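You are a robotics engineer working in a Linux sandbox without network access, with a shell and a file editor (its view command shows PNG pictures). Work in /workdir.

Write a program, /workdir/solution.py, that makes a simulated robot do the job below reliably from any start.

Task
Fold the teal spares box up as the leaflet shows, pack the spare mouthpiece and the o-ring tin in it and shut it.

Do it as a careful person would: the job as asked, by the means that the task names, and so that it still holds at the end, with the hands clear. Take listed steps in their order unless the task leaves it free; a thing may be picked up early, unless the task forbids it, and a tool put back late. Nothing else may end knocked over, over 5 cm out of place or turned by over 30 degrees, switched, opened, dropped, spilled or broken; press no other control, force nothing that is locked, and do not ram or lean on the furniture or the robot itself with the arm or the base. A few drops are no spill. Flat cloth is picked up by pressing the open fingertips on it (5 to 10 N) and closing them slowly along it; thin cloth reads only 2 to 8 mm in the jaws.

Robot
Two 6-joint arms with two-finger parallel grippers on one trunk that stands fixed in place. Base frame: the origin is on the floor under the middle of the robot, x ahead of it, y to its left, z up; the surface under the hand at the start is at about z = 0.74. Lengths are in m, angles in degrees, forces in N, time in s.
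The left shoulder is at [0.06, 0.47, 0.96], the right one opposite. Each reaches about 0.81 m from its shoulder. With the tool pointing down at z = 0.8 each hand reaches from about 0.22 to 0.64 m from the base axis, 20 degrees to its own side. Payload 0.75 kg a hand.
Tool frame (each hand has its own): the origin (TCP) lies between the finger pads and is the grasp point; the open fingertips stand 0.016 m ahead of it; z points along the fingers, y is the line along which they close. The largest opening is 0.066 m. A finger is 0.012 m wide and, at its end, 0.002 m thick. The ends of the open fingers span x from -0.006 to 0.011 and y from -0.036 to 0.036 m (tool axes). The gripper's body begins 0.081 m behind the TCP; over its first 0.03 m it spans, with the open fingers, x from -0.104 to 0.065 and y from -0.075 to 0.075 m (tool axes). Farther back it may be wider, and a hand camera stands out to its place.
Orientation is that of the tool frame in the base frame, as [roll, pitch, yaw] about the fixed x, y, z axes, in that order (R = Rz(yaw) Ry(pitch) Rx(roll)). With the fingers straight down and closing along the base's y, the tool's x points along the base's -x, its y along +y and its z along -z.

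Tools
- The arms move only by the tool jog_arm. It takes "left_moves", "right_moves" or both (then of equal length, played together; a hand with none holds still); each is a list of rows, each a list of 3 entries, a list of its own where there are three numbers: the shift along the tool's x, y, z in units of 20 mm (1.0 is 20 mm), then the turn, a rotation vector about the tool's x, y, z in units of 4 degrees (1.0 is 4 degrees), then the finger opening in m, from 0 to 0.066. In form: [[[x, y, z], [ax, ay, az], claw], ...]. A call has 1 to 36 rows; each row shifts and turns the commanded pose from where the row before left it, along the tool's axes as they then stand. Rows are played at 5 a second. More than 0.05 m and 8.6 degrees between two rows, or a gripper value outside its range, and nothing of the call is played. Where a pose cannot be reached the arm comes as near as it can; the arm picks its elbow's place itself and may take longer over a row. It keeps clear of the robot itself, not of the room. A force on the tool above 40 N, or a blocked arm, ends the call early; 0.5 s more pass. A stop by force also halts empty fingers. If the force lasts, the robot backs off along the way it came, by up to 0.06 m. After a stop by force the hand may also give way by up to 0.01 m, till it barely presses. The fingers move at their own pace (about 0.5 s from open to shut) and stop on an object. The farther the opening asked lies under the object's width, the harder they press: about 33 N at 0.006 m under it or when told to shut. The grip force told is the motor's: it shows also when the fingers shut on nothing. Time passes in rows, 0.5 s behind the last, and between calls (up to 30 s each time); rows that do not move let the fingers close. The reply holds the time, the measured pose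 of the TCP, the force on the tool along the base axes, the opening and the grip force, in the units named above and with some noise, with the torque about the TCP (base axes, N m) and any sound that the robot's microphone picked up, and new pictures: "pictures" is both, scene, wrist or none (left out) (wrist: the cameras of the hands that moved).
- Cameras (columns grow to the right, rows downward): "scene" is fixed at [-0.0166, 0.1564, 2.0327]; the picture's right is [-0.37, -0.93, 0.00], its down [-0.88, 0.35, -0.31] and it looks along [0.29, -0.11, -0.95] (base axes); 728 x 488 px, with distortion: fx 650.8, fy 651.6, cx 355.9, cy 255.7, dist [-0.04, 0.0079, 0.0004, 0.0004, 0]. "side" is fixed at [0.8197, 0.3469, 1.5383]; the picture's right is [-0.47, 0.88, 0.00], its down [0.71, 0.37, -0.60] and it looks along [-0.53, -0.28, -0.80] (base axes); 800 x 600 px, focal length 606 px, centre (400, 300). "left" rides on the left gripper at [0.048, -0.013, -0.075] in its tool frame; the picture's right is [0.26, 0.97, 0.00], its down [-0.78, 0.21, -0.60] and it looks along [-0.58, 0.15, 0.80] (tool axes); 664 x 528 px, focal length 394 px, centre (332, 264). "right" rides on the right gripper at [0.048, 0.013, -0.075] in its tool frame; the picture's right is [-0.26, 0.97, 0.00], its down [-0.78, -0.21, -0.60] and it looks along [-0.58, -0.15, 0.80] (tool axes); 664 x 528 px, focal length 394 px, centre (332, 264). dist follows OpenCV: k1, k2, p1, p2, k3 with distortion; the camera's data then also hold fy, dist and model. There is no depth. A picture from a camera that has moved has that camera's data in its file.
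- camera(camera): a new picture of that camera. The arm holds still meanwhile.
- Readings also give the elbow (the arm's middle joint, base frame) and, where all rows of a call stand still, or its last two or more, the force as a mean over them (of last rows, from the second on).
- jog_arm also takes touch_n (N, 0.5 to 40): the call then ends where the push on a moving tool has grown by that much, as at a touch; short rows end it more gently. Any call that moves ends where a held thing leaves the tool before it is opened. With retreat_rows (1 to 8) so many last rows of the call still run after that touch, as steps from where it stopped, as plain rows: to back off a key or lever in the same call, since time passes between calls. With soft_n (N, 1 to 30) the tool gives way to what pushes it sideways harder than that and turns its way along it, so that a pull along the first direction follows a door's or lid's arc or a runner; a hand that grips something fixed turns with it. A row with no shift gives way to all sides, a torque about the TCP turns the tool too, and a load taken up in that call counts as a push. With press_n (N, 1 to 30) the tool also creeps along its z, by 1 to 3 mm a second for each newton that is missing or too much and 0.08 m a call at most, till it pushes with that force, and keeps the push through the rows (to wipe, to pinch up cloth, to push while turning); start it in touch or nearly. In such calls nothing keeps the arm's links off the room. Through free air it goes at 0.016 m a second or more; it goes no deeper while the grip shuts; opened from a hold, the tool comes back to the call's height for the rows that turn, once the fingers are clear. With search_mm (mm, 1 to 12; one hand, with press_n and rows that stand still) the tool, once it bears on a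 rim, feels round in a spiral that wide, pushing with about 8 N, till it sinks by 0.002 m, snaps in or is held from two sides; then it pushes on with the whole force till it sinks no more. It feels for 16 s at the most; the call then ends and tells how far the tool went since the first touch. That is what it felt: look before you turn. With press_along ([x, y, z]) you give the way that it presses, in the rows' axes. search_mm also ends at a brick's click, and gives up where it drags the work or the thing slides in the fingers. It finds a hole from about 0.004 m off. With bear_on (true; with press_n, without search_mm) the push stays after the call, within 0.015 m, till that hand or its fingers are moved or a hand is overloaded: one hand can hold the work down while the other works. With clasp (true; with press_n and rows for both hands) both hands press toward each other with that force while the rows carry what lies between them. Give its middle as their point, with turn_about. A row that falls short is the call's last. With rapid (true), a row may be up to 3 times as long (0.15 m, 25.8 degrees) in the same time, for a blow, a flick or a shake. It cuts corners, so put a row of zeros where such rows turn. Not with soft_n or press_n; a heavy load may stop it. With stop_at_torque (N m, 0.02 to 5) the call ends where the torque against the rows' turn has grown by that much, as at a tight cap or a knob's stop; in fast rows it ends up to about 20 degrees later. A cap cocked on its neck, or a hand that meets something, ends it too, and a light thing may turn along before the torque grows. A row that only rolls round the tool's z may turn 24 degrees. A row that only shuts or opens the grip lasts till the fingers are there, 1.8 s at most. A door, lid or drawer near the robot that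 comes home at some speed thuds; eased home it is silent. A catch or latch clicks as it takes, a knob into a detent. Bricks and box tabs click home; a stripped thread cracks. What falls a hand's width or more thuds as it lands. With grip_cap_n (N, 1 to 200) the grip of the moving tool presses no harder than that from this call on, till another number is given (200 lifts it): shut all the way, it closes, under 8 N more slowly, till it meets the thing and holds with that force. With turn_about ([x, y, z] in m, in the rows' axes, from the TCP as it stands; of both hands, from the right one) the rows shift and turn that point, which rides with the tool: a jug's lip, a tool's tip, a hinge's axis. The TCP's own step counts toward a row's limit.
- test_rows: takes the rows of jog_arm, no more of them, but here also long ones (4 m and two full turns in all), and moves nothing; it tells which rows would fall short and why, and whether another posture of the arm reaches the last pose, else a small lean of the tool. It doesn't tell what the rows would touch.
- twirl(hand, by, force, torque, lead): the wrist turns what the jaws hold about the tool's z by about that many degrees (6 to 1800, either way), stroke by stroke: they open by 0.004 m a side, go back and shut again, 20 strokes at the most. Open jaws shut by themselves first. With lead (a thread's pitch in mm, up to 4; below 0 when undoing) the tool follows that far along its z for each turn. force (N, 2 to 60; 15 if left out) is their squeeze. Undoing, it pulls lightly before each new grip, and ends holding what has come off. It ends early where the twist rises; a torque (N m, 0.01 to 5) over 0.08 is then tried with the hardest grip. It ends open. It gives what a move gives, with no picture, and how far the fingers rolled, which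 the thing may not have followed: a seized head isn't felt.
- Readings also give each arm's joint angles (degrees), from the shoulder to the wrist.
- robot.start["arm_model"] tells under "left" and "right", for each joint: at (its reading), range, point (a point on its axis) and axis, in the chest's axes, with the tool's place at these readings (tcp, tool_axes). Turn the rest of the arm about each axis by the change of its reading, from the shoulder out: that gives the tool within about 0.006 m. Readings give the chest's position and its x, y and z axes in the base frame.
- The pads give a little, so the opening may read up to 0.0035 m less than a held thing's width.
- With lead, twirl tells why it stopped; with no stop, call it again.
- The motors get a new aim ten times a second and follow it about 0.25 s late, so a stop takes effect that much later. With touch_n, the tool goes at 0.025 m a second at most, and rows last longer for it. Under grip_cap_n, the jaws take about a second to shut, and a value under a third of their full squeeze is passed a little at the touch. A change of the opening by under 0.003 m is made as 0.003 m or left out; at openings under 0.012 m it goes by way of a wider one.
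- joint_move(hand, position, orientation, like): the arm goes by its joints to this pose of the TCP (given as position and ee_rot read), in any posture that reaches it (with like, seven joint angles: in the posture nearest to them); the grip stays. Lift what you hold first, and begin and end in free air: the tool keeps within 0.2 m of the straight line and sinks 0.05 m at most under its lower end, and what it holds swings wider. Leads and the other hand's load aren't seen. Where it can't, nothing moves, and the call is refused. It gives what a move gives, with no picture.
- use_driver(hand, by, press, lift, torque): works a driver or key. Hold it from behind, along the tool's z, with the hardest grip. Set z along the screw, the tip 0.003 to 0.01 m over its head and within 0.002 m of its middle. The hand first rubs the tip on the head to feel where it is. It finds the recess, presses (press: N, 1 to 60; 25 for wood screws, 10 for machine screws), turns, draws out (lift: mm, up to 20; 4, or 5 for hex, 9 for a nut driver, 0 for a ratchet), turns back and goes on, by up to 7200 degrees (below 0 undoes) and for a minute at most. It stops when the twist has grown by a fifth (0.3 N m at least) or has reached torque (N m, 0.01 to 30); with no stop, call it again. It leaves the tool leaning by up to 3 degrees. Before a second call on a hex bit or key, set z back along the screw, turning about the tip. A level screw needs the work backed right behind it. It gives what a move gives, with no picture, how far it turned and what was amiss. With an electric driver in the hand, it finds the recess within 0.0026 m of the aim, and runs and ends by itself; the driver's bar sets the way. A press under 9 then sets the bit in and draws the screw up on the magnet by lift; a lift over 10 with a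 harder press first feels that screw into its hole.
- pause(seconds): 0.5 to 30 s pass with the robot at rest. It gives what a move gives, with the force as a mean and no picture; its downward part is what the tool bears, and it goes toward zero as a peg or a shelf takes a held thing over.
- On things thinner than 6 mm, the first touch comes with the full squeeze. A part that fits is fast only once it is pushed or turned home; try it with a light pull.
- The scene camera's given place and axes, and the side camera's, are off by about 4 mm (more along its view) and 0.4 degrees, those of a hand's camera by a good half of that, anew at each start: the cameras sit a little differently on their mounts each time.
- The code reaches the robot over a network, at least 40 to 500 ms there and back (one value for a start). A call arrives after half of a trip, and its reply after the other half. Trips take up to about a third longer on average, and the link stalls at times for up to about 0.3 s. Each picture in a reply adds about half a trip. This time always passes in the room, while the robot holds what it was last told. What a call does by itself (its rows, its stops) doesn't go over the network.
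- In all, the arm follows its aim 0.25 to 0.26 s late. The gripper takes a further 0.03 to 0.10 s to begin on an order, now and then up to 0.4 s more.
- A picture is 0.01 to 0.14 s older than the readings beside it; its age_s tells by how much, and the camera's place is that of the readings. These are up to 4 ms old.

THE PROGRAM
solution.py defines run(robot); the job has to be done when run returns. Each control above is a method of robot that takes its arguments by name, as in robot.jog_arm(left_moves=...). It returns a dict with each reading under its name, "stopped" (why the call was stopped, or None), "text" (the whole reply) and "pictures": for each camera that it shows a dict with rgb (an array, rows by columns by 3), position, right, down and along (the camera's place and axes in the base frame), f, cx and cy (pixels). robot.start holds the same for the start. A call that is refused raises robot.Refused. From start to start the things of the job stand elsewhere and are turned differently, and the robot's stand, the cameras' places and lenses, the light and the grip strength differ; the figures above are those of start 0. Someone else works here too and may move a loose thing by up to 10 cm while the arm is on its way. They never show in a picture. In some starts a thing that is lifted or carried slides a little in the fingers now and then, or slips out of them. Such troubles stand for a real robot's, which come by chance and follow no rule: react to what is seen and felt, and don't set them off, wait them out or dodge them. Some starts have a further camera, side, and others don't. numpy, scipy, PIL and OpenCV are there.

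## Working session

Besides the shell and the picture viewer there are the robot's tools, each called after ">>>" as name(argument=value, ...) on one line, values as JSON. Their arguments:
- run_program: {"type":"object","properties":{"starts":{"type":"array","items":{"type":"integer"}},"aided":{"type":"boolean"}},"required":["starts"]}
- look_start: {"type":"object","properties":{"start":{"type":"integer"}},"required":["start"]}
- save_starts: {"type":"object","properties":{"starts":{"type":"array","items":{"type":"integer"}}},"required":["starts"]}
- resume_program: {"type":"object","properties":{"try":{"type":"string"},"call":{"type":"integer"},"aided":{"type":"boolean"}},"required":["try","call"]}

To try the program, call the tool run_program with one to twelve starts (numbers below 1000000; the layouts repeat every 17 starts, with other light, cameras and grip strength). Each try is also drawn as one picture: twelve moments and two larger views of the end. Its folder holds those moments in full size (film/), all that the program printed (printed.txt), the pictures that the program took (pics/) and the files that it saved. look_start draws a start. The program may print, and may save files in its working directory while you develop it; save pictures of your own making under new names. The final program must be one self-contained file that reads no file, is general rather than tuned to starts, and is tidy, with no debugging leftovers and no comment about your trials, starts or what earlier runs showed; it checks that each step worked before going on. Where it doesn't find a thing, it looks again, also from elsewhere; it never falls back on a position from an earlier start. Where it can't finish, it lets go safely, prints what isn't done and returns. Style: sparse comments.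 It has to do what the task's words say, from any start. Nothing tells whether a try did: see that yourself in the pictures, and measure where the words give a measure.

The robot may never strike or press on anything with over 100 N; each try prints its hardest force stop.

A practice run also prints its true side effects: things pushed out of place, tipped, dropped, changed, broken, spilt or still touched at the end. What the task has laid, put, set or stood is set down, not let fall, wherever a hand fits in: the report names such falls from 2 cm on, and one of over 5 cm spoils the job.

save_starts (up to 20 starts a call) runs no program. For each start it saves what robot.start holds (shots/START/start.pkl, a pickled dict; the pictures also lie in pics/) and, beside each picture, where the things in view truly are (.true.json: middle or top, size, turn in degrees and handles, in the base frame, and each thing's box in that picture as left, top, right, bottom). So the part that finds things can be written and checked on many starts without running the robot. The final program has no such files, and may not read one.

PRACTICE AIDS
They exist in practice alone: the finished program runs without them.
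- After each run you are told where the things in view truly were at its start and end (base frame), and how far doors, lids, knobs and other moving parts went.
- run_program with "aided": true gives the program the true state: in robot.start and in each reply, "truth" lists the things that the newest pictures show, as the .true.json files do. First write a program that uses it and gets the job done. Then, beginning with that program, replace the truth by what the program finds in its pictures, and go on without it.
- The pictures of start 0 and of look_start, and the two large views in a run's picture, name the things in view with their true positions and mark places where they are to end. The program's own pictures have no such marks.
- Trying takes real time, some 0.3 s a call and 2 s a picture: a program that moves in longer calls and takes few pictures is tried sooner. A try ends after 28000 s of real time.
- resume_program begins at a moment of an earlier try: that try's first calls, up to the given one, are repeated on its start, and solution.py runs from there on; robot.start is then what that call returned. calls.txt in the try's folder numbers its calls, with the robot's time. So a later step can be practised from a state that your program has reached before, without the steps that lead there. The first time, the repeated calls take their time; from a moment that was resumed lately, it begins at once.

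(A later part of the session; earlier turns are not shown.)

```bash
cd /workdir; ls; ls src; wc -l src/*
```

```text
__pycache__
build.sh
dev
mk.sh
old
pics
runs
shots
solution.py
src
start0
tmp
a_arm.py
b_box.py
c_see.py
d_bench.py
dev.py
e_job.py
extra.py
  232 src/a_arm.py
   98 src/b_box.py
  341 src/c_see.py
  173 src/d_bench.py
  105 src/dev.py
  474 src/e_job.py
   30 src/extra.py
 1453 total
```

```bash
cd /workdir; cat src/e_job.py
```

```text
# ---------------------------------------------------------------- the job

HOME = np.array([345.0, -10.0, 0.0])
LID_DOWN, LID_UP = HOME - [0, 30, 0], HOME + [0, 40, 0]
FRONT_GRIP = tip([8, -57.3, 34], turn(Y, -45) @ aim(90, 91, 90), push=-6 * Z)
ITEMS = {'mouthpiece': -30, 'tin': 30}


def rising(angle):
    return np.array([0.0, cos(angle), sin(angle)])


def level_tip(side, d, w, inward=0.0, up=0.0, dip=83, gap=0.0, finger=1):
    """A fingertip (1: the lower, -1: the upper) with its edge along u, d toward that hand's side of the box."""
    return tip([0, side * d, w], aim(-90 * side, dip, -90 * side), gap, side * finger, push=(0, -side * inward, up))


def side_tip(s, d, w, inward=0.0, up=0.0, gap=OPEN):
    """The corner of the outer fingertip, d toward a side wall."""
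    R = turn(Y, 7 * s) @ aim(-90 * s, 50)
    return tip([s * d, s * 40, w], R, gap, 1, CORNER, (-s * inward, 0, up))


def swept(at, hinge, radius, angle, inward, along, **more):
    """The fingertip on an arc round a hinge; it pushes toward the hinge and along the arc."""
    c, s = cos(angle), sin(angle)
    return at(hinge + radius * c, radius * s - 0.8, inward * c + along * s, along * c - inward * s, **more)


def pressing(u, v, heading, dip=50, against=(0, 0)):
    return tip([u, v, CARD - 1], aim(heading, dip), across=CORNER, push=(*against, -13))


def overbend(angle, wanted, usual):
    """Card springs back, so a fold is taken beyond its aim; farther if the usual amount just fell short."""
    return usual + 1.2 * (wanted - angle) * (angle > wanted - 14)


def flap_grip(back, lid, flap, gap=0.0, depth=18, off=0):
    return on('flap', tip([0, 271.7 - depth, off], aim(-90, 0, -90), gap), back=back, lid=lid, flap=flap)


def flap_grips(start, end):
    return [flap_grip(*angles) for angles in np.linspace(start, end, 2 + int(max(abs(np.subtract(end, start))) / 7))]


class Job(Bench):
    def __init__(self, robot):
        super().__init__(robot)
        self.tries, self.pressed, self.gripping = 0, 0, False

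    def until(self, what, done, act, outcomes=(), tries=3):
        """Repeats an action until the pictures show that it has worked."""
        for self.tries in range(tries):
            if done():
                return
            try:
                self.look(*act(), 'scene', outcomes=[{}, *outcomes])
            except Failed as trouble:
                print('%s: %s' % (what, trouble))
                self.let_go()
                self.gripping = False
                self.look_round(self.watch, self.stand_back, self.overlook, outcomes=[{}, *outcomes])
        if not done():
            raise Failed('could not ' + what)

    def lies_at(self, place):
        return (abs(self.box.place - place) < [12, 12, 5]).all()

    def begin(self):
        for hand, arm in self.arms.items():
            self.place(hand, tip([360, 470 * arm.side, 1000], aim(0, 70), OPEN))
        self.look_round(self.stand_back, self.overlook, span=180)
        self.items = {item: self.spot(item, 'scene') for item in ITEMS}
        self.survey(2)

    def clear_way(self):
        """Sets the two spares aside if they lie where the blank or the hands will go."""
        for item, u in ITEMS.items():
            seen = self.spot(item, 'scene')
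            if seen is not None:
                self.items[item] = seen

            def aside():
                return self.items.get(item) is not None and not -262 < self.items[item][1] < 300

            def move_it():
                hand = self.pick(item)
                goal = self.arms[hand].goal
                place = [360 - u, 325 if hand == 'left' else -278, goal.p[2] - 0.5]
                self.carry(item, hand, goal._replace(p=np.array(place)), 45)
                return hand,

            self.until('set the %s aside' % item, aside, move_it, tries=4)

    def drag(self, target):
        """Slides the open blank under two fingertips."""
        def stage():
            self.watch()
            start = self.box.place
            change = (target - start) / max(1, abs(target[2] - start[2]) / 60)
            ways = {}
            for hand, arm in self.arms.items():
                offset = np.clip(370 - start[0], -40, 40) * X + turn(Z, -change[2] / 2) @ Y * 80 * arm.side
                points = [turn(Z, t * change[2]) @ offset + np.r_[(start + t * change)[:2], TABLE + CARD - 1]
                          for t in np.linspace(0, 1, 2 + int(max(abs(change) / [6, 6, 2])))]
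                pushes = [-6 * Z] + [3.5 * unit(b - a) - 6 * Z for a, b in zip(points, points[1:])]
                ways[hand] = [tip(p, aim(-90 * arm.side, 62), across=CORNER, push=f) for p, f in zip(points, pushes)]
            self.swing(**{h: shifted(way[0], 85 * Z) for h, way in ways.items()})
            self.check('scene')
            self.move(**{h: shifted(way[0], 5 * Z) for h, way in ways.items()})
            self.move(8, **{h: [shifted(way[0], 0), way[0]] for h, way in ways.items()})
            self.move(**ways)
            lags = {h: (way[-1].p - self.arms[h].here().p) * [1, 1, 0] for h, way in ways.items()}
            self.move(4, **{h: way[-1]._replace(p=way[-1].p + np.clip(lags[h], -15, 15)) for h, way in ways.items()})
            self.box.moved_to(start + change, 8.0)
            self.watch()
            return HANDS

        self.until('slide the blank into reach', lambda: self.lies_at(target), stage, tries=5)

    def pry(self, hand, at, edge, lift):
        """Lands a fingertip beside a flat edge, slides it against it and lifts the edge by friction."""
        self.go(**{hand: [at(edge + 9, 15), at(edge + 5.5, 3)]})
        self.go(2, 2, **{hand: [at(edge + 4.5, 0), at(edge + 4.5, -0.5, 0, -5)]})
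        self.go(2, 2, **{hand: [at(edge, -0.5, 5, -5), at(edge, -0.5, 7.5, -5)]})
        self.go(6, **{hand: lift})

    def fold_side(self, s, place):
        (hand, other), name = HANDS[::s], named('side', s)
        at, hold = partial(side_tip, s), pressing(-39 * s, 38 * s, 90 * s, 53, (4 * s, 0))

        def get_ready(d, w):
            self.drag(place)
            self.approach(**{hand: at(d, w), other: shifted(hold, 30 * Z)})
            self.hold_down(other, hold)

        def lift_edge():
            get_ready(145, 40)
            self.pry(hand, at, 135, [swept(at, 81, 54, a, 4.5, 1 + a / 20) for a in range(0, 33, 4)])
            self.go(**{hand: [at(135, 34), at(147, 34)]})
            self.rise(other, height=50)
            return hand,

        def fold():
            angle = self.box[name]
            top = overbend(angle, 86, 146)
            way = [swept(at, 81, 42, a, 0, 2, gap=np.interp(a, [80, 110], [OPEN, 35])) for a in np.linspace(84, top, 7)]
            if angle < 45:
                get_ready(145, 40)
                self.go(**{hand: [at(143, 10), at(141, 2)]})
                way[:0] = [at(139, -0.5), at(132, -0.5, 2)] + [at(79 + 54 * cos(a), 54 * sin(a) - 11, 2, 1.5)
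                                                                for a in range(22, 71, 12)]
            else:
                get_ready(115, 85)
                way[:0] = [at(115, 42)]
            self.go(**{hand: way})
            self.wait(10)
            self.go(**{hand: [swept(at, 81, 42, 115, 0, 0, gap=45), at(81, 42), at(105, 42), at(105, 85)]})
            self.watch()
            return HANDS

        self.until('lift a side wall', lambda: self.box[name] > 2.5, lift_edge, [{name: 8}], tries=8)
        self.until('fold a side wall', lambda: self.box[name] > 82, fold,
                   [{name: a, named('front ear', s): -7, named('back ear', s): -7} for a in (25, 55, 85)], tries=4)

    def fold_ear(self, s, end):
        (hand, other), name = HANDS[::end], named('back ear' if end > 0 else 'front ear', s)
        hold = pressing(0, -140 * end, 90 * end)

        def grip(a, gap=0.0, w=37):
            lean = 37 * cos(self.box[named('side', s)])
            return from_above([s * (81 + lean - 31 * sin(a)), end * (57.2 + 31 * cos(a)), w], s * end * (a - 90), gap)

        def fold():
            self.drag(HOME)
            self.approach(**{hand: grip(self.box[name], 36, 85), other: shifted(hold, 30 * Z)})
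            angle = self.box[name]
            top = overbend(angle, 88, 150)
            self.hold_down(other, hold)
            self.go(**{hand: [grip(angle, 36, 65), grip(angle, 36)]})
            self.grip(hand, 0)
            self.go(**{hand: [grip(a) for a in np.linspace(angle, top, 15)]})
            self.wait(8)
            self.go(**{hand: [grip(a) for a in np.linspace(top, 88, 7)]})
            self.grip(hand, 30)
            self.watch()
            return HANDS

        self.until('fold an ear', lambda: self.box[name] > 83, fold, [{name: 45}, {name: 86}], tries=4)

    def fold_front(self):
        at, hold = partial(level_tip, -1), pressing(0, 47, -90, 48)
        edge = partial(at, gap=OPEN)
        closed = {'front': 90, 'top': 90, 'inner': 90}

        def lift_edge():
            self.drag(HOME)
            self.approach(right=edge(182, 50), left=shifted(hold, 80 * Z))
            self.hold_down('left', hold._replace(push=hold.push - 4 * Y))
            self.pry('right', edge, 171.5, [swept(edge, 116, 55.5, a, 4, 0.6 + a / 60) for a in range(0, 56, 5)])
            self.go(right=[edge(165, 52), edge(200, 60)])
            self.rise('left')
            return 'right',

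        def roll():
            self.drag(HOME)
            self.approach(right=at(190, 50, dip=48), left=shifted(hold, 80 * Z))
            self.hold_down('left', hold)
            if self.box['front'] < 25:
                self.go(right=at(180, 4, dip=48))
                self.go(10, right=[at(d, w, dip=dip) for d, w, dip in (
                    (165, 3, 48), (158, 26, 44), (146, 48, 40), (128, 70, 38), (100, 85, 38), (75, 90, 38))])
                self.go(right=at(120, 75, dip=38))
            self.go(right=at(150, 40, dip=38))
            self.go(10, right=[at(125, 28, dip=37), at(100, 30, dip=35), at(82, 36.5, 1, 0.5, 32),
                               at(74, 40, 2, 0.5, 30), at(66, 42, 2.5, 0, 30)])
            self.go(rows=3, right=at(71, 42, 2, 0, 28, 28))
            # The lower finger backs the front wall. The upper one rolls the inner wall over, from the crease
            # outward, so that the first of the two creases bends first.
            self.go(6, 3, right=[at(*row, finger=-1) for row in (
                (48, 68, 3, -1, 32, 30), (37, 64, 3, -2, 47, 35), (28, 54, 2, -3, 67, 37),
                (25, 39, 1, -3, 84, 37), (31, 23, 0, -3, 93, 32), (40, 13, -1, -3, 97, 25))])
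            self.wait(6)
            self.go(rows=8, right=at(59, 15, 0, -1, 97))
            self.grip('right', 0)
            for force in (12, 17, 21, 24, 27):
                if self.clicks < 2:
                    self.go(rows=3, right=at(59, 15, 0, -force, 97))
            self.go(right=at(59, 14, 0, -3, 97))
            self.grip('right', 26)
            self.go(right=at(70, 90, dip=90, gap=26), left=[pressing(0, 49, -90, 45)._replace(push=0 * Z),
                                                           shifted(hold, [0, 15, 90])])
            self.watch()
            return HANDS

        def press_home():
            top = from_above([0, -56, 55.5], 90, 0)
            self.approach(right=shifted(top, 35 * Z))
            self.go(right=shifted(top, 4 * Z))
            for force in (6, 15, 22)[:2 + (self.clicks < 2)]:
                self.go(3, 3, right=top._replace(push=-force * Z))
            self.watch()
            self.pressed += 1
            return HANDS

        def latch():
            if self.box['front'] > 84:
                return press_home()
            self.clicks = self.pressed = 0
            return roll()

        self.clear_way()
        self.until('lift the front wall', lambda: sum(self.box[h] for h in closed) > 8, lift_edge,
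                   [{'front': 0, 'top': 10, 'inner': 8}], tries=8)
        self.until('latch the front wall', lambda: self.box['front'] > 84 and self.pressed > (self.clicks < 2), latch,
                   [{'front': 30, 'top': 11, 'inner': 8}, {'front': 50, 'top': 50, 'inner': 55}, closed],
                   tries=8)
        self.box.lock({**closed, **{named(part, s): 90 for part in ('side', 'front ear') for s in (1, -1)}})

    def slide(self, target, **poses):
        """The right hand takes the box by its front wall and slides it; the left may go along."""
        if not self.gripping:
            self.approach(right=shifted(FRONT_GRIP, 55 * Z, 30))
            self.go(right=shifted(FRONT_GRIP, 0, 30))
            self.gripping = 3 < self.grip('right', 0) < 12
            if not self.gripping:
                raise Failed('the front wall was missed')
        if not self.lies_at(target):
            poses['right'] = FRONT_GRIP._replace(push=-Z)
            self.move(**{h: [self.world(p, place) for place in np.linspace(self.box.place, target, 10)]
                         for h, p in poses.items()})
            self.box.moved_to(target)
        self.go(right=FRONT_GRIP)

    def lid_angles(self):
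        return [self.box[h] for h in ('back', 'lid', 'flap')]

    def pinch_flap(self):
        self.approach(left=flap_grip(*self.lid_angles(), 44, -35))
        self.go(left=[flap_grip(*self.lid_angles(), 44, depth) for depth in (-15, 18)])
        self.grip('left', 0)
        return self.lid_angles()

    def leave_flap(self, *angles):
        self.grip('left', 36)
        self.go(left=flap_grip(*angles, 36, -30))
        return 'left',

    def get_under_lid(self):
        at = partial(level_tip, 1, gap=50)
        self.slide(LID_DOWN)
        self.approach(left=at(282, 60))
        if flap_grip(*self.lid_angles(), depth=-16).p[2] > 8:
            self.go(left=[at(284, 30, dip=54), at(278, 1.5, dip=54)])
            self.go(6, left=[at(262, 1.5, dip=54), at(255, 12, dip=47), at(250, 32, dip=36), at(246, 53, dip=28)])
        else:
            self.pry('left', at, 271.7, [swept(at, 113.7, r, a, push, 1, dip=dip) for a, r, push, dip in (
                (1, 158, 4, 83), (2, 158, 4, 83), (3, 158, 4, 82), (4, 157.5, 4, 80), (7, 157, 4, 70), (10, 156, 4, 57),
                (13, 155, 4, 45), (16, 153, 3, 37), (19, 149, 1.5, 31), (22, 143, 0, 28))])
        self.look('left', 'scene', outcomes=[{}, {'back': 12, 'lid': 10, 'flap': 4}])
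        if self.box['back'] + self.box['lid'] < 14:
            self.go(left=at(284, 58, dip=50))
            return None
        self.go(6, left=flap_grip(12, 10, 8, 30, off=13))
        self.go(rows=4, left=flap_grip(12, 10, 8))
        return 12, 10, 8

    def raise_back(self):
        self.slide(self.box.place)
        angles = self.pinch_flap() if self.box['back'] + self.box['lid'] > 25 else self.get_under_lid()
        if angles is None:
            return 'left',
        self.go(left=flap_grips(angles, (50, 18, 0)))
        self.slide(LID_UP, left=flap_grip(50, 18, 0))
        self.go(left=flap_grips((50, 18, 0), (84, 25, -10)))
        self.wait(6)
        self.go(left=flap_grips((84, 25, -10), (54, 60, 0)))
        self.wait(6)
        self.go(left=flap_grips((54, 60, 0), (50, 28, 0)))
        return self.leave_flap(50, 28, 0)

    def fold_wing(self, s):
        name = named('wing', s)

        def grip(a, gap=0.0, out=0):
            pose = tip([s * 115.5, 191.7, 0], aim(-90 - 15 * s, 0, -90 * s), gap)
            return on(name, shifted(pose, -out * pose.R[:, 2]), back=self.box['back'], lid=self.box['lid'], **{name: a})

        def fold():
            self.slide(LID_UP)
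            self.approach(left=grip(self.box[name], 44, 95))
            angle = self.box[name]
            top = overbend(angle, 88, 153)
            self.go(left=[grip(angle, 44, 70), grip(angle, 44)])
            self.grip('left', 0)
            self.go(left=[grip(a) for a in np.linspace(angle, top, 16)])
            self.wait(8)
            self.go(left=[grip(a) for a in np.linspace(top, 95, 7)])
            self.grip('left', 26)
            self.go(left=[grip(95, 26, 95), grip(95, 44, 95)])
            return 'left',

        self.until('fold a wing', lambda: self.box[name] > 83, fold, [{name: 45}, {name: 88}], tries=4)

    def fold_flap(self):
        """The flap is creased only so far that it still presses on the front wall and keeps the lid shut."""
        self.slide(LID_UP)
        angles = self.pinch_flap()
        top = overbend(angles[2], 58, 108)
        self.go(left=flap_grips(angles, (20, 9, top)))
        self.wait(7)
        self.go(left=flap_grips((20, 9, top), (54, 12, 60)))
        self.wait(2)
        self.go(left=flap_grips((54, 12, 60), (40, 15, 62)))
        return self.leave_flap(40, 15, 62)

    def fold_lid(self):
        self.clear_way()
        self.until('raise the back wall', lambda: self.box['back'] > 30 and self.box['lid'] > 15, self.raise_back,
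                   [{'back': 20, 'lid': 5, 'flap': 0}, {'back': 45, 'lid': 25, 'flap': 0}], tries=8)
        for s in (1, -1):
            self.fold_wing(s)
        self.until('fold the flap', lambda: self.box['flap'] > 50, self.fold_flap,
                   [{'back': 32, 'lid': 22, 'flap': a} for a in (30, 60)])
        self.move(left=shifted(self.arms['left'].goal, 30 * Z))
        self.slide(HOME)
        self.go(right=shifted(FRONT_GRIP, 0))
        self.grip('right', 30)
        self.gripping = False
        self.watch()
        self.look(*HANDS, 'scene')

    def pack(self, item):
        def inside():
            if self.items.get(item) is None:
                return False
            u, v, _ = turn(Z, -self.box.place[2]) @ (self.items[item] - self.box.place)
            return abs(u - ITEMS[item]) < 20 and -22 < v < 36

        def put_in():
            self.watch()
            self.check(*HANDS)
            hand = self.pick(item)
            pose = self.world(from_above([ITEMS[item], 3, CARD + 2.5], 0, 0))
            self.carry(item, hand, pose, 210 if hand == 'left' else 90)
            return hand,

        self.until('pack the ' + item, inside, put_in, tries=5)
        self.rise(*HANDS, height=215)

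    def shut(self):
        """The left hand rolls the lid forward; the right steadies the box and steers the flap in."""
        hinge = np.array([0, 59.7, CARD / 2])

        def lid_tips(back, lid, on_lid=0.0, on_back=0.0, off=0):
            upper = hinge + 54 * rising(back) + 30 * rising(back + lid) + (1.2 + off) * rising(back + lid - 90)
            span = upper - hinge - [0, 1.2, 41]
            dip, gap = max(np.degrees(np.arctan2(-span[1], span[2])), 22), np.linalg.norm(span)
            if back < 90:
                dip, gap = 22, np.clip(upper[2] - 38, 0, 44)
            return tip(upper, aim(-90, dip, -90), gap, -1, push=on_lid * rising(back + lid + 90) - on_back * Y)

        def right_tips(v, w, push=0 * Z):
            return tip([0, v, w], aim(90, 38), 50, push=push)

        def on_flap(lid, flap, push=0.0, radius=28, off=0):
            point = hinge + 54 * Z + 111.8 * rising(90 + lid) + radius * rising(90 + lid + flap)
            return right_tips(*(point + (2 + off) * rising(lid + flap))[1:], push * rising(180 + lid + flap))

        self.watch()
        self.fly(right=right_tips(-110, 100), left=shifted(lid_tips(*self.lid_angles()[:2]), [0, 135, 70]))
        self.check(*HANDS)
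        back, lid, flap = self.lid_angles()
        start = lid_tips(back, lid, off=12)
        self.go(right=[right_tips(-80, 44), right_tips(-62.5, 44)], left=[shifted(start, 70 * Y), start])
        self.go(left=[lid_tips(*row) for row in np.linspace((back, lid, 0), (90, 34, 1.5), 9)],
                right=right_tips(-62.5, 44, 1.5 * Y))
        self.go(left=[lid_tips(90, a, 2, 2) for a in range(36, 57, 5)], right=right_tips(-62.5, 44, 3 * Y))
        self.go(left=lid_tips(90, 56, 2), right=[right_tips(-95, 50), right_tips(-100, 95), on_flap(56, flap, off=10)])
        self.go(left=lid_tips(90, 56, 1.5, 2), right=[on_flap(56, a, (a - flap) / 13) for a in np.linspace(flap, 104, 7)])
        tuck = [(60, 105, 3.2, 26), (64, 105, 3.2, 24), (68, 104, 3.2, 22), (72, 102, 3.2, 20)]
        self.go(rows=2, left=[lid_tips(90, row[0], 2.5, 3) for row in tuck], right=[on_flap(*row) for row in tuck])
        self.go(left=lid_tips(90, 74, 3), right=[right_tips(-75, 74), right_tips(-80, 44), right_tips(-62.5, 44)])
        self.go(left=[lid_tips(90, a, 4, 2) for a in (78, 82, 86, 90)] + [lid_tips(90, 90, 8, 2)],
                right=right_tips(-62.5, 44, 2 * Y))
        self.wait(8)
        self.go(left=[shifted(lid_tips(90, 90), shift) for shift in (0, [0, 10, 8], [0, 40, 70])],
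                right=[right_tips(-62.5, 44), right_tips(-70, 44), right_tips(-110, 90)])
        self.watch()
        self.wait(5)
        return HANDS

    def steps(self):
        def sides():
            # Turned like this, the blank leaves room for a hand beside either side wall.
            place = np.array([np.clip(self.box.place[0], 338, 375), -15, 25])
            self.drag(place)
            self.survey()
            for s in (1, -1):
                self.fold_side(s, place)

        def ears():
            for end in (-1, 1):
                for s in (1, -1):
                    self.fold_ear(s, end)

        def shut():
            self.until('shut the lid', lambda: self.box['back'] + self.box['lid'] > 172, self.shut,
                       [{'back': 55, 'lid': 50, 'flap': 62}, {'back': 80, 'lid': 75, 'flap': 85},
                        {'back': 89, 'lid': 91, 'flap': 88}], tries=4)

        return [('find the box', self.begin), ('make room', self.clear_way), ('fold the side walls', sides),
                ('fold the ears', ears), ('latch the front wall', self.fold_front),
                ('fold the back wall, wings and flap', self.fold_lid),
                *(('pack the ' + item, partial(self.pack, item)) for item in ITEMS), ('shut the lid', shut)]


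def run(robot):
    job = Job(robot)
    steps = job.steps()
    try:
        while steps:
            steps[0][1]()
            del steps[0]
        print('The box is folded, packed and shut.')
    except (Failed, robot.Refused) as trouble:
        print('Stopped: %s. Not done: %s.' % (trouble, '; '.join(what for what, _ in steps)))
        try:
            job.let_go()
        except (Failed, robot.Refused) as trouble:
            print('The hands could not be taken clear: %s.' % trouble)
```

```bash
cd /workdir; cat src/a_arm.py src/b_box.py
```

```text
import re
from collections import namedtuple
from functools import partial

import cv2
import numpy as np
from scipy.ndimage import map_coordinates
from scipy.optimize import least_squares
from scipy.spatial.transform import Rotation

# Lengths are in mm and angles in degrees; metres appear only at the robot's interface.
HANDS = ('left', 'right')
TABLE = 740.0
OPEN = 66.0
CORNER = 8.7
Pose = namedtuple('Pose', 'p R gap push', defaults=[np.zeros(3)])


class Failed(Exception):
    pass


def unit(v):
    v = np.asarray(v, float)
    return v / np.linalg.norm(v)


def turn(axis, angle):
    return Rotation.from_rotvec(unit(axis) * angle, degrees=True).as_matrix()


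def cos(a):
    return np.cos(np.radians(a))


def sin(a):
    return np.sin(np.radians(a))


X, Y, Z = np.eye(3)


def aim(heading, dip, roll=0.0):
    """Fingers pointing along a heading and dipping; at roll 0 the camera is underneath."""
    return turn(Z, heading) @ turn(Y, dip + 90) @ turn(Z, roll)


def tip(point, R, gap=0.0, finger=0, across=3.5, push=(0, 0, 0)):
    """The pose that puts a fingertip (-1, +1 along tool y; 0: their middle) at a point."""
    return Pose(np.asarray(point, float) - R @ [across, finger * gap / 2, 16.0], R, gap,
                np.asarray(push, float))


# ---------------------------------------------------------------- arms

UPPER, FORE, HAND, CRANK = 305.9, 300.0, 199.7, 11.3
STIFFNESS = np.array([60.0, 175.0, 150.0, 45.0, 100.0, 30.0])


class Arm:
    """Kinematics of one arm, with the errors of its readings and its joint friction."""

    def __init__(self, name):
        self.name = name
        self.side = 1 if name == 'left' else -1
        self.shoulder = np.array([60.0, 470.0 * self.side, 960.0])
        self.error = np.zeros(12)
        self.sag = np.array([0.0, 1.05, 0.5, 0.0, 0.0, 0.0])
        self.friction = np.array([0.25, 0.68, 0.42, 0.15, 0.12, 0.35])
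        self.slack, self.bent = np.zeros(6), np.zeros(6)
        self.command = self.goal = self.joints = self.read = None

    def inverse(self, p, R):
        w = p - HAND * R[:, 2] - self.shoulder
        d = np.linalg.norm(w)
        if d > UPPER + FORE - 2:
            raise Failed('the %s hand cannot reach' % self.name)
        heading, rise = np.degrees([np.arctan2(w[1], w[0]), np.arcsin(w[2] / d)])
        a = np.degrees(np.arccos((UPPER ** 2 + d * d - FORE ** 2) / (2 * UPPER * d)))
        b = np.degrees(np.arccos((FORE ** 2 + d * d - UPPER ** 2) / (2 * FORE * d)))
        M = aim(heading, b - rise).T @ R
        wrist = np.degrees([np.arctan2(M[1, 2], M[0, 2]), np.arccos(np.clip(M[2, 2], -1, 1)),
                            np.arctan2(M[2, 1], -M[2, 0])])
        return np.r_[-self.side * heading, 90 - rise - a - CRANK, a + b + CRANK, wrist]

    def forward(self, q):
        heading = -self.side * q[0]
        upper, fore = aim(heading, q[1] + CRANK - 90), aim(heading, q[1] + q[2] - 90)
        R = fore @ Rotation.from_euler('ZYZ', q[3:], degrees=True).as_matrix()
        return self.shoulder + UPPER * upper[:, 2] + FORE * fore[:, 2] + HAND * R[:, 2], R

    def true_pose(self, q, error=None):
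        e = self.error if error is None else error
        p, R = self.forward(q + e[:6])
        return p + R @ e[6:9] + e[9:], R

    def joints_for(self, pose):
        e = self.error
        return self.inverse(pose.p - pose.R @ e[6:9] - e[9:], pose.R) - e[:6]

    def take(self, reply):
        p = 1000 * np.array(reply[self.name + '_position'])
        R = Rotation.from_euler('xyz', reply[self.name + '_ee_rot'], degrees=True).as_matrix()
        self.read = Pose(p, R, 1000 * reply[self.name + '_opening'])
        self.force = np.array(reply[self.name + '_wrist_force'])

    def here(self):
        return Pose(*self.true_pose(self.inverse(*self.read[:2])), self.read.gap)

    def restart(self):
        """After a stop the arm is told to stay where it is."""
        self.joints = self.inverse(*self.read[:2])
        self.command = self.forward(self.joints - self.sag * self.levers(self.joints))
        self.goal = self.here()._replace(gap=(self.goal or self.read).gap)
        self.slack[:], self.bent = 0, np.zeros(6)

    def levers(self, q):
        elbow, fore = UPPER * sin(q[1] + CRANK), FORE * cos(q[1] + q[2] - 90)
        hand = HAND * self.forward(q)[1][:, 2] @ aim(-self.side * q[0], 0)[:, 2]
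        return np.array([1, (elbow + fore + 0.15 * hand) / 450, (fore + 0.4 * hand) / 280, 1, 1, 1])

    def bend(self, q, push):
        """How far the soft joints' aims must lie ahead for the fingertips to push with that force."""
        if not push.any():
            return np.zeros(6)
        ends = [p + 16 * R[:, 2] for p, R in map(self.forward, np.vstack([q, q + 0.01 * np.eye(6)]))]
        return np.degrees((np.array(ends[1:]) - ends[0]) / np.radians(0.01) / 1000 @ push / STIFFNESS)

    def learn(self):
        """Adapts sag and friction to where a free move came to rest."""
        miss = np.clip(self.inverse(*self.read[:2]) - self.joints, -0.5, 0.5)
        self.sag += 0.2 * miss
        self.friction = np.clip(self.friction - 0.15 * miss * self.slack, 0, 1.2)

    def row(self, pose):
        """The jog row to a true pose; each joint's aim leads by its friction."""
        q = self.joints_for(pose)
        bend = self.bend(q, pose.push)
        self.slack = np.clip(self.slack + (q + bend - self.joints - self.bent) / 0.1, -1, 1)
        lead = self.slack * self.friction - self.sag * self.levers(q)
        p0, R0 = self.command
        p, R = self.command = self.forward(q + bend + lead)
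        self.joints, self.bent, self.goal = q, bend, pose
        spin = Rotation.from_matrix(R0.T @ R).as_rotvec(degrees=True)
        return [(R0.T @ (p - p0) / 20).tolist(), (spin / 4).tolist(), float(np.clip(pose.gap, 0, OPEN)) / 1000]


def between(a, b, t):
    spin = Rotation.from_matrix(a.R.T @ b.R).as_rotvec()
    return Pose(a.p + t * (b.p - a.p), a.R @ Rotation.from_rotvec(t * spin).as_matrix(),
                a.gap + t * (b.gap - a.gap), a.push + t * (b.push - a.push))


class Motion:
    def __init__(self, robot):
        self.robot = robot
        self.arms, self.clicks = {h: Arm(h) for h in HANDS}, 0
        self.take(robot.start)
        for arm in self.arms.values():
            arm.restart()

    def take(self, reply):
        self.reply = reply
        self.clicks += reply['text'].count('click')
        for arm in self.arms.values():
            arm.take(reply)

    def play(self, paths):
        """Plays the poses row by row. A call that ends because the jaws lost something is taken up again."""
        while any(paths.values()):
            rows = {h + '_moves': [self.arms[h].row(p) for p in path[:36]] for h, path in paths.items()}
            self.take(self.robot.jog_arm(**rows))
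            stop = self.reply['stopped'] or ('out of reach' if 'out of reach' in self.reply['text'] else None)
            if not stop:
                paths = {h: path[36:] for h, path in paths.items()}
                continue
            count = max(map(len, paths.values()))
            paths = {h: paths.get(h, [arm.goal] * count) for h, arm in self.arms.items()}
            for arm in self.arms.values():
                arm.restart()
            if 'left the tool' not in stop:
                raise Failed(stop)
            row = min(int(re.search(r'row (\d+)', stop).group(1)), count) - 1
            paths = {h: [between(self.arms[h].goal, path[row], t) for t in (0.3, 0.7)] + path[row:]
                     for h, path in paths.items()}

    def grip(self, hand, gap, force=200):
        """Moves the fingers alone; they press no harder than the force from now on."""
        arm = self.arms[hand]
        arm.goal = arm.goal._replace(gap=gap)
        self.take(self.robot.jog_arm(**{hand + '_moves': [[[0, 0, 0], [0, 0, 0], gap / 1000]] * 3}, grip_cap_n=force))
        return arm.read.gap

    def wait(self, seconds):
        self.take(self.robot.pause(seconds=seconds))

    def move(self, step=25.0, rows=1, **ways):
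        """Straight lines through the given true poses, both hands in time with each other."""
        ways = {h: [w] if isinstance(w, Pose) else w for h, w in ways.items()}
        paths = {h: [] for h in ways}
        last = {h: self.arms[h].goal for h in ways}
        for k in range(max(map(len, ways.values()))):
            target = {h: way[min(k, len(way) - 1)] for h, way in ways.items()}
            n = rows
            for h, b in target.items():
                angle = np.degrees(Rotation.from_matrix(last[h].R.T @ b.R).magnitude())
                n = max(n, int(np.ceil(max(np.linalg.norm(b.p - last[h].p) / step, angle / 6,
                                               np.linalg.norm(b.push - last[h].push) / 5) - 1e-6)))
            for h, b in target.items():
                paths[h] += [between(last[h], b, (i + 1) / n) for i in range(n)]
            last = target
        return self.play(paths)

    def swing(self, **targets):
        """Through free air, by the joints."""
        ends = {h: (self.arms[h].joints, self.arms[h].joints_for(t)) for h, t in targets.items()}
        n = 1 + int(max(np.max(abs(b - a) / [4, 4, 4, 8, 6, 8]) for a, b in ends.values()))
        ways = {h: [Pose(*self.arms[h].true_pose(a + (b - a) * t), targets[h].gap)
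                    for t in np.r_[1:n, n - 0.4, n - 0.1, n] / n] for h, (a, b) in ends.items()}
        self.move(step=36, **ways)
        for h in targets:
            self.arms[h].learn()

    def place(self, hand, pose):
        """An absolute move, after which the commanded pose is known again."""
        arm = self.arms[hand]
        q = arm.joints_for(pose)
        p, R = arm.forward(q)
        self.take(self.robot.joint_move(hand=hand, position=(p / 1000).tolist(),
                                        orientation=Rotation.from_matrix(R).as_euler('xyz', degrees=True).tolist()))
        arm.command, arm.joints, arm.goal = (p, R), q, pose._replace(gap=arm.goal.gap)
        arm.slack[:] = 0


# ---------------------------------------------------------------- the box
# Box frame: u across the box, v toward the lid, w up from the table. Names end in the sign of u.

CARD = 1.6
Panel = namedtuple('Panel', 'parent pivot axis outline')


def make_panels():
    def strip(near, v0, far, v1):
        return [(-near, v0), (near, v0), (far, v1), (-far, v1)]

    flat = {'base': (None, (0, 0), X, strip(81, -59.6, 81, 59.6)),
            'front': ('base', (0, -59.6), -X, strip(79.4, -59.6, 79.4, -113.7)),
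            'top': ('front', (0, -113.7), -X, strip(78.6, -113.7, 78.6, -118.3)),
            'inner': ('top', (0, -118.3), -X, strip(78.6, -118.3, 75.7, -171.5)),
            'back': ('base', (0, 59.6), X, strip(79.4, 59.6, 79.4, 113.7)),
            'lid': ('back', (0, 113.7), X, strip(77.5, 113.7, 77.5, 225.5)),
            'flap': ('lid', (0, 225.5), X, strip(73, 225.5, 61.4, 271.7))}
    outlines = {'side': [(81, -58), (135, -58), (135, 58), (81, 58)],
                'front ear': [(82.5, -57.2), (133.5, -57.2), (133.5, -97.5), (123.5, -117.8), (82.5, -117.8)],
                'back ear': [(82.5, 57.2), (133.5, 57.2), (133.5, 95.4), (123.5, 115.4), (82.5, 115.4)],
                'wing': [(77.5, 118), (87.9, 120.2), (100.4, 130), (112.9, 147.3), (124.3, 169.4),
                         (124.3, 202), (77.5, 220.7)]}
    for s in (1, -1):
        hinges = {'side': ('base', (81 * s, 0), -s * Y), 'front ear': (named('side', s), (0, -57.2), -X),
                  'back ear': (named('side', s), (0, 57.2), X), 'wing': ('lid', (77.5 * s, 0), -s * Y)}
        for part, hinge in hinges.items():
            flat[named(part, s)] = hinge + ([(s * u, v) for u, v in outlines[part]],)
    panels = {}
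    for name, (parent, pivot, axis, outline) in flat.items():
        outline = np.array(outline, float)
        if cv2.contourArea(outline.astype(np.float32), oriented=True) < 0:
            outline = outline[::-1]
        panels[name] = Panel(parent, np.r_[pivot, 0.0], axis, np.c_[outline, np.zeros(len(outline))])
    return panels


def named(part, s):
    return part + ('+' if s > 0 else '-')


def spin(vector):
    return cv2.Rodrigues(np.radians(np.asarray(vector, float)))[0]


PANELS = make_panels()
HINGES = list(PANELS)[1:]
SHAPE = 3 + len(HINGES)


def placements(shape):
    """Each panel's rotation and shift, from the box's x, y, yaw and hinge angles."""
    placed = {'base': (spin(Z * shape[2]), np.array([shape[0], shape[1], TABLE + CARD / 2]))}
    for name, angle in zip(HINGES, shape[3:]):
        panel = PANELS[name]
        R, t = placed[panel.parent]
        fold = spin(panel.axis * angle)
        placed[name] = R @ fold, t + R @ (panel.pivot - fold @ panel.pivot)
    return np.array([R for R, _ in placed.values()]), np.array([t for _, t in placed.values()])


def first_hit(placed, origin, rays):
    """How far along each ray the box is met; inf where it is missed."""
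    depth = np.full((len(PANELS), len(rays)), np.inf)
    for i, (panel, R, t) in enumerate(zip(PANELS.values(), *placed)):
        o, d = (origin - t) @ R, rays @ R
        s = -o[2] / np.where(abs(d[:, 2]) < 1e-9, 1e-9, d[:, 2])
        at = o + s[:, None] * d
        inward = np.cross(Z, np.roll(panel.outline, -1, 0) - panel.outline)
        inside = (at @ inward.T >= (inward * panel.outline).sum(1)).all(1) & (s > 0)
        depth[i, inside] = s[inside]
    return depth.min(0)


def rim_points(spacing=4.0):
    """Points along all outlines: their panel, place, direction and whether the card is cut there."""
    owner, points, ways = [], [], []
    for i, panel in enumerate(PANELS.values()):
        for a, b in zip(panel.outline, np.roll(panel.outline, -1, 0)):
            n = int(np.linalg.norm(b - a) / spacing)
            for point in np.linspace(a, b, 2 * n + 1)[1::2]:
                on_tab = point[1] < -171 and 25 < abs(point[0]) < 65
                if not on_tab:
                    owner.append(i), points.append(point), ways.append(unit(b - a))
    beyond = np.array(points) + 2 * np.cross(ways, Z) - Z
    cut = np.isinf(first_hit(placements(np.zeros(SHAPE)), Z * (TABLE + CARD / 2 + 1), beyond))
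    return np.array(owner), np.array(points), np.array(ways), cut


RIM_OWNER, RIM, RIM_WAY, RIM_CUT = rim_points()


def on(panel, pose, **angles):
    """A pose given on the flat blank, carried along with its panel."""
    R, t = (m[list(PANELS).index(panel)] for m in placements([0, 0, 0] + [angles.get(h, 0) for h in HINGES]))
    return Pose(R @ pose.p + t - TABLE * Z, R @ pose.R, pose.gap, R @ pose.push)
```

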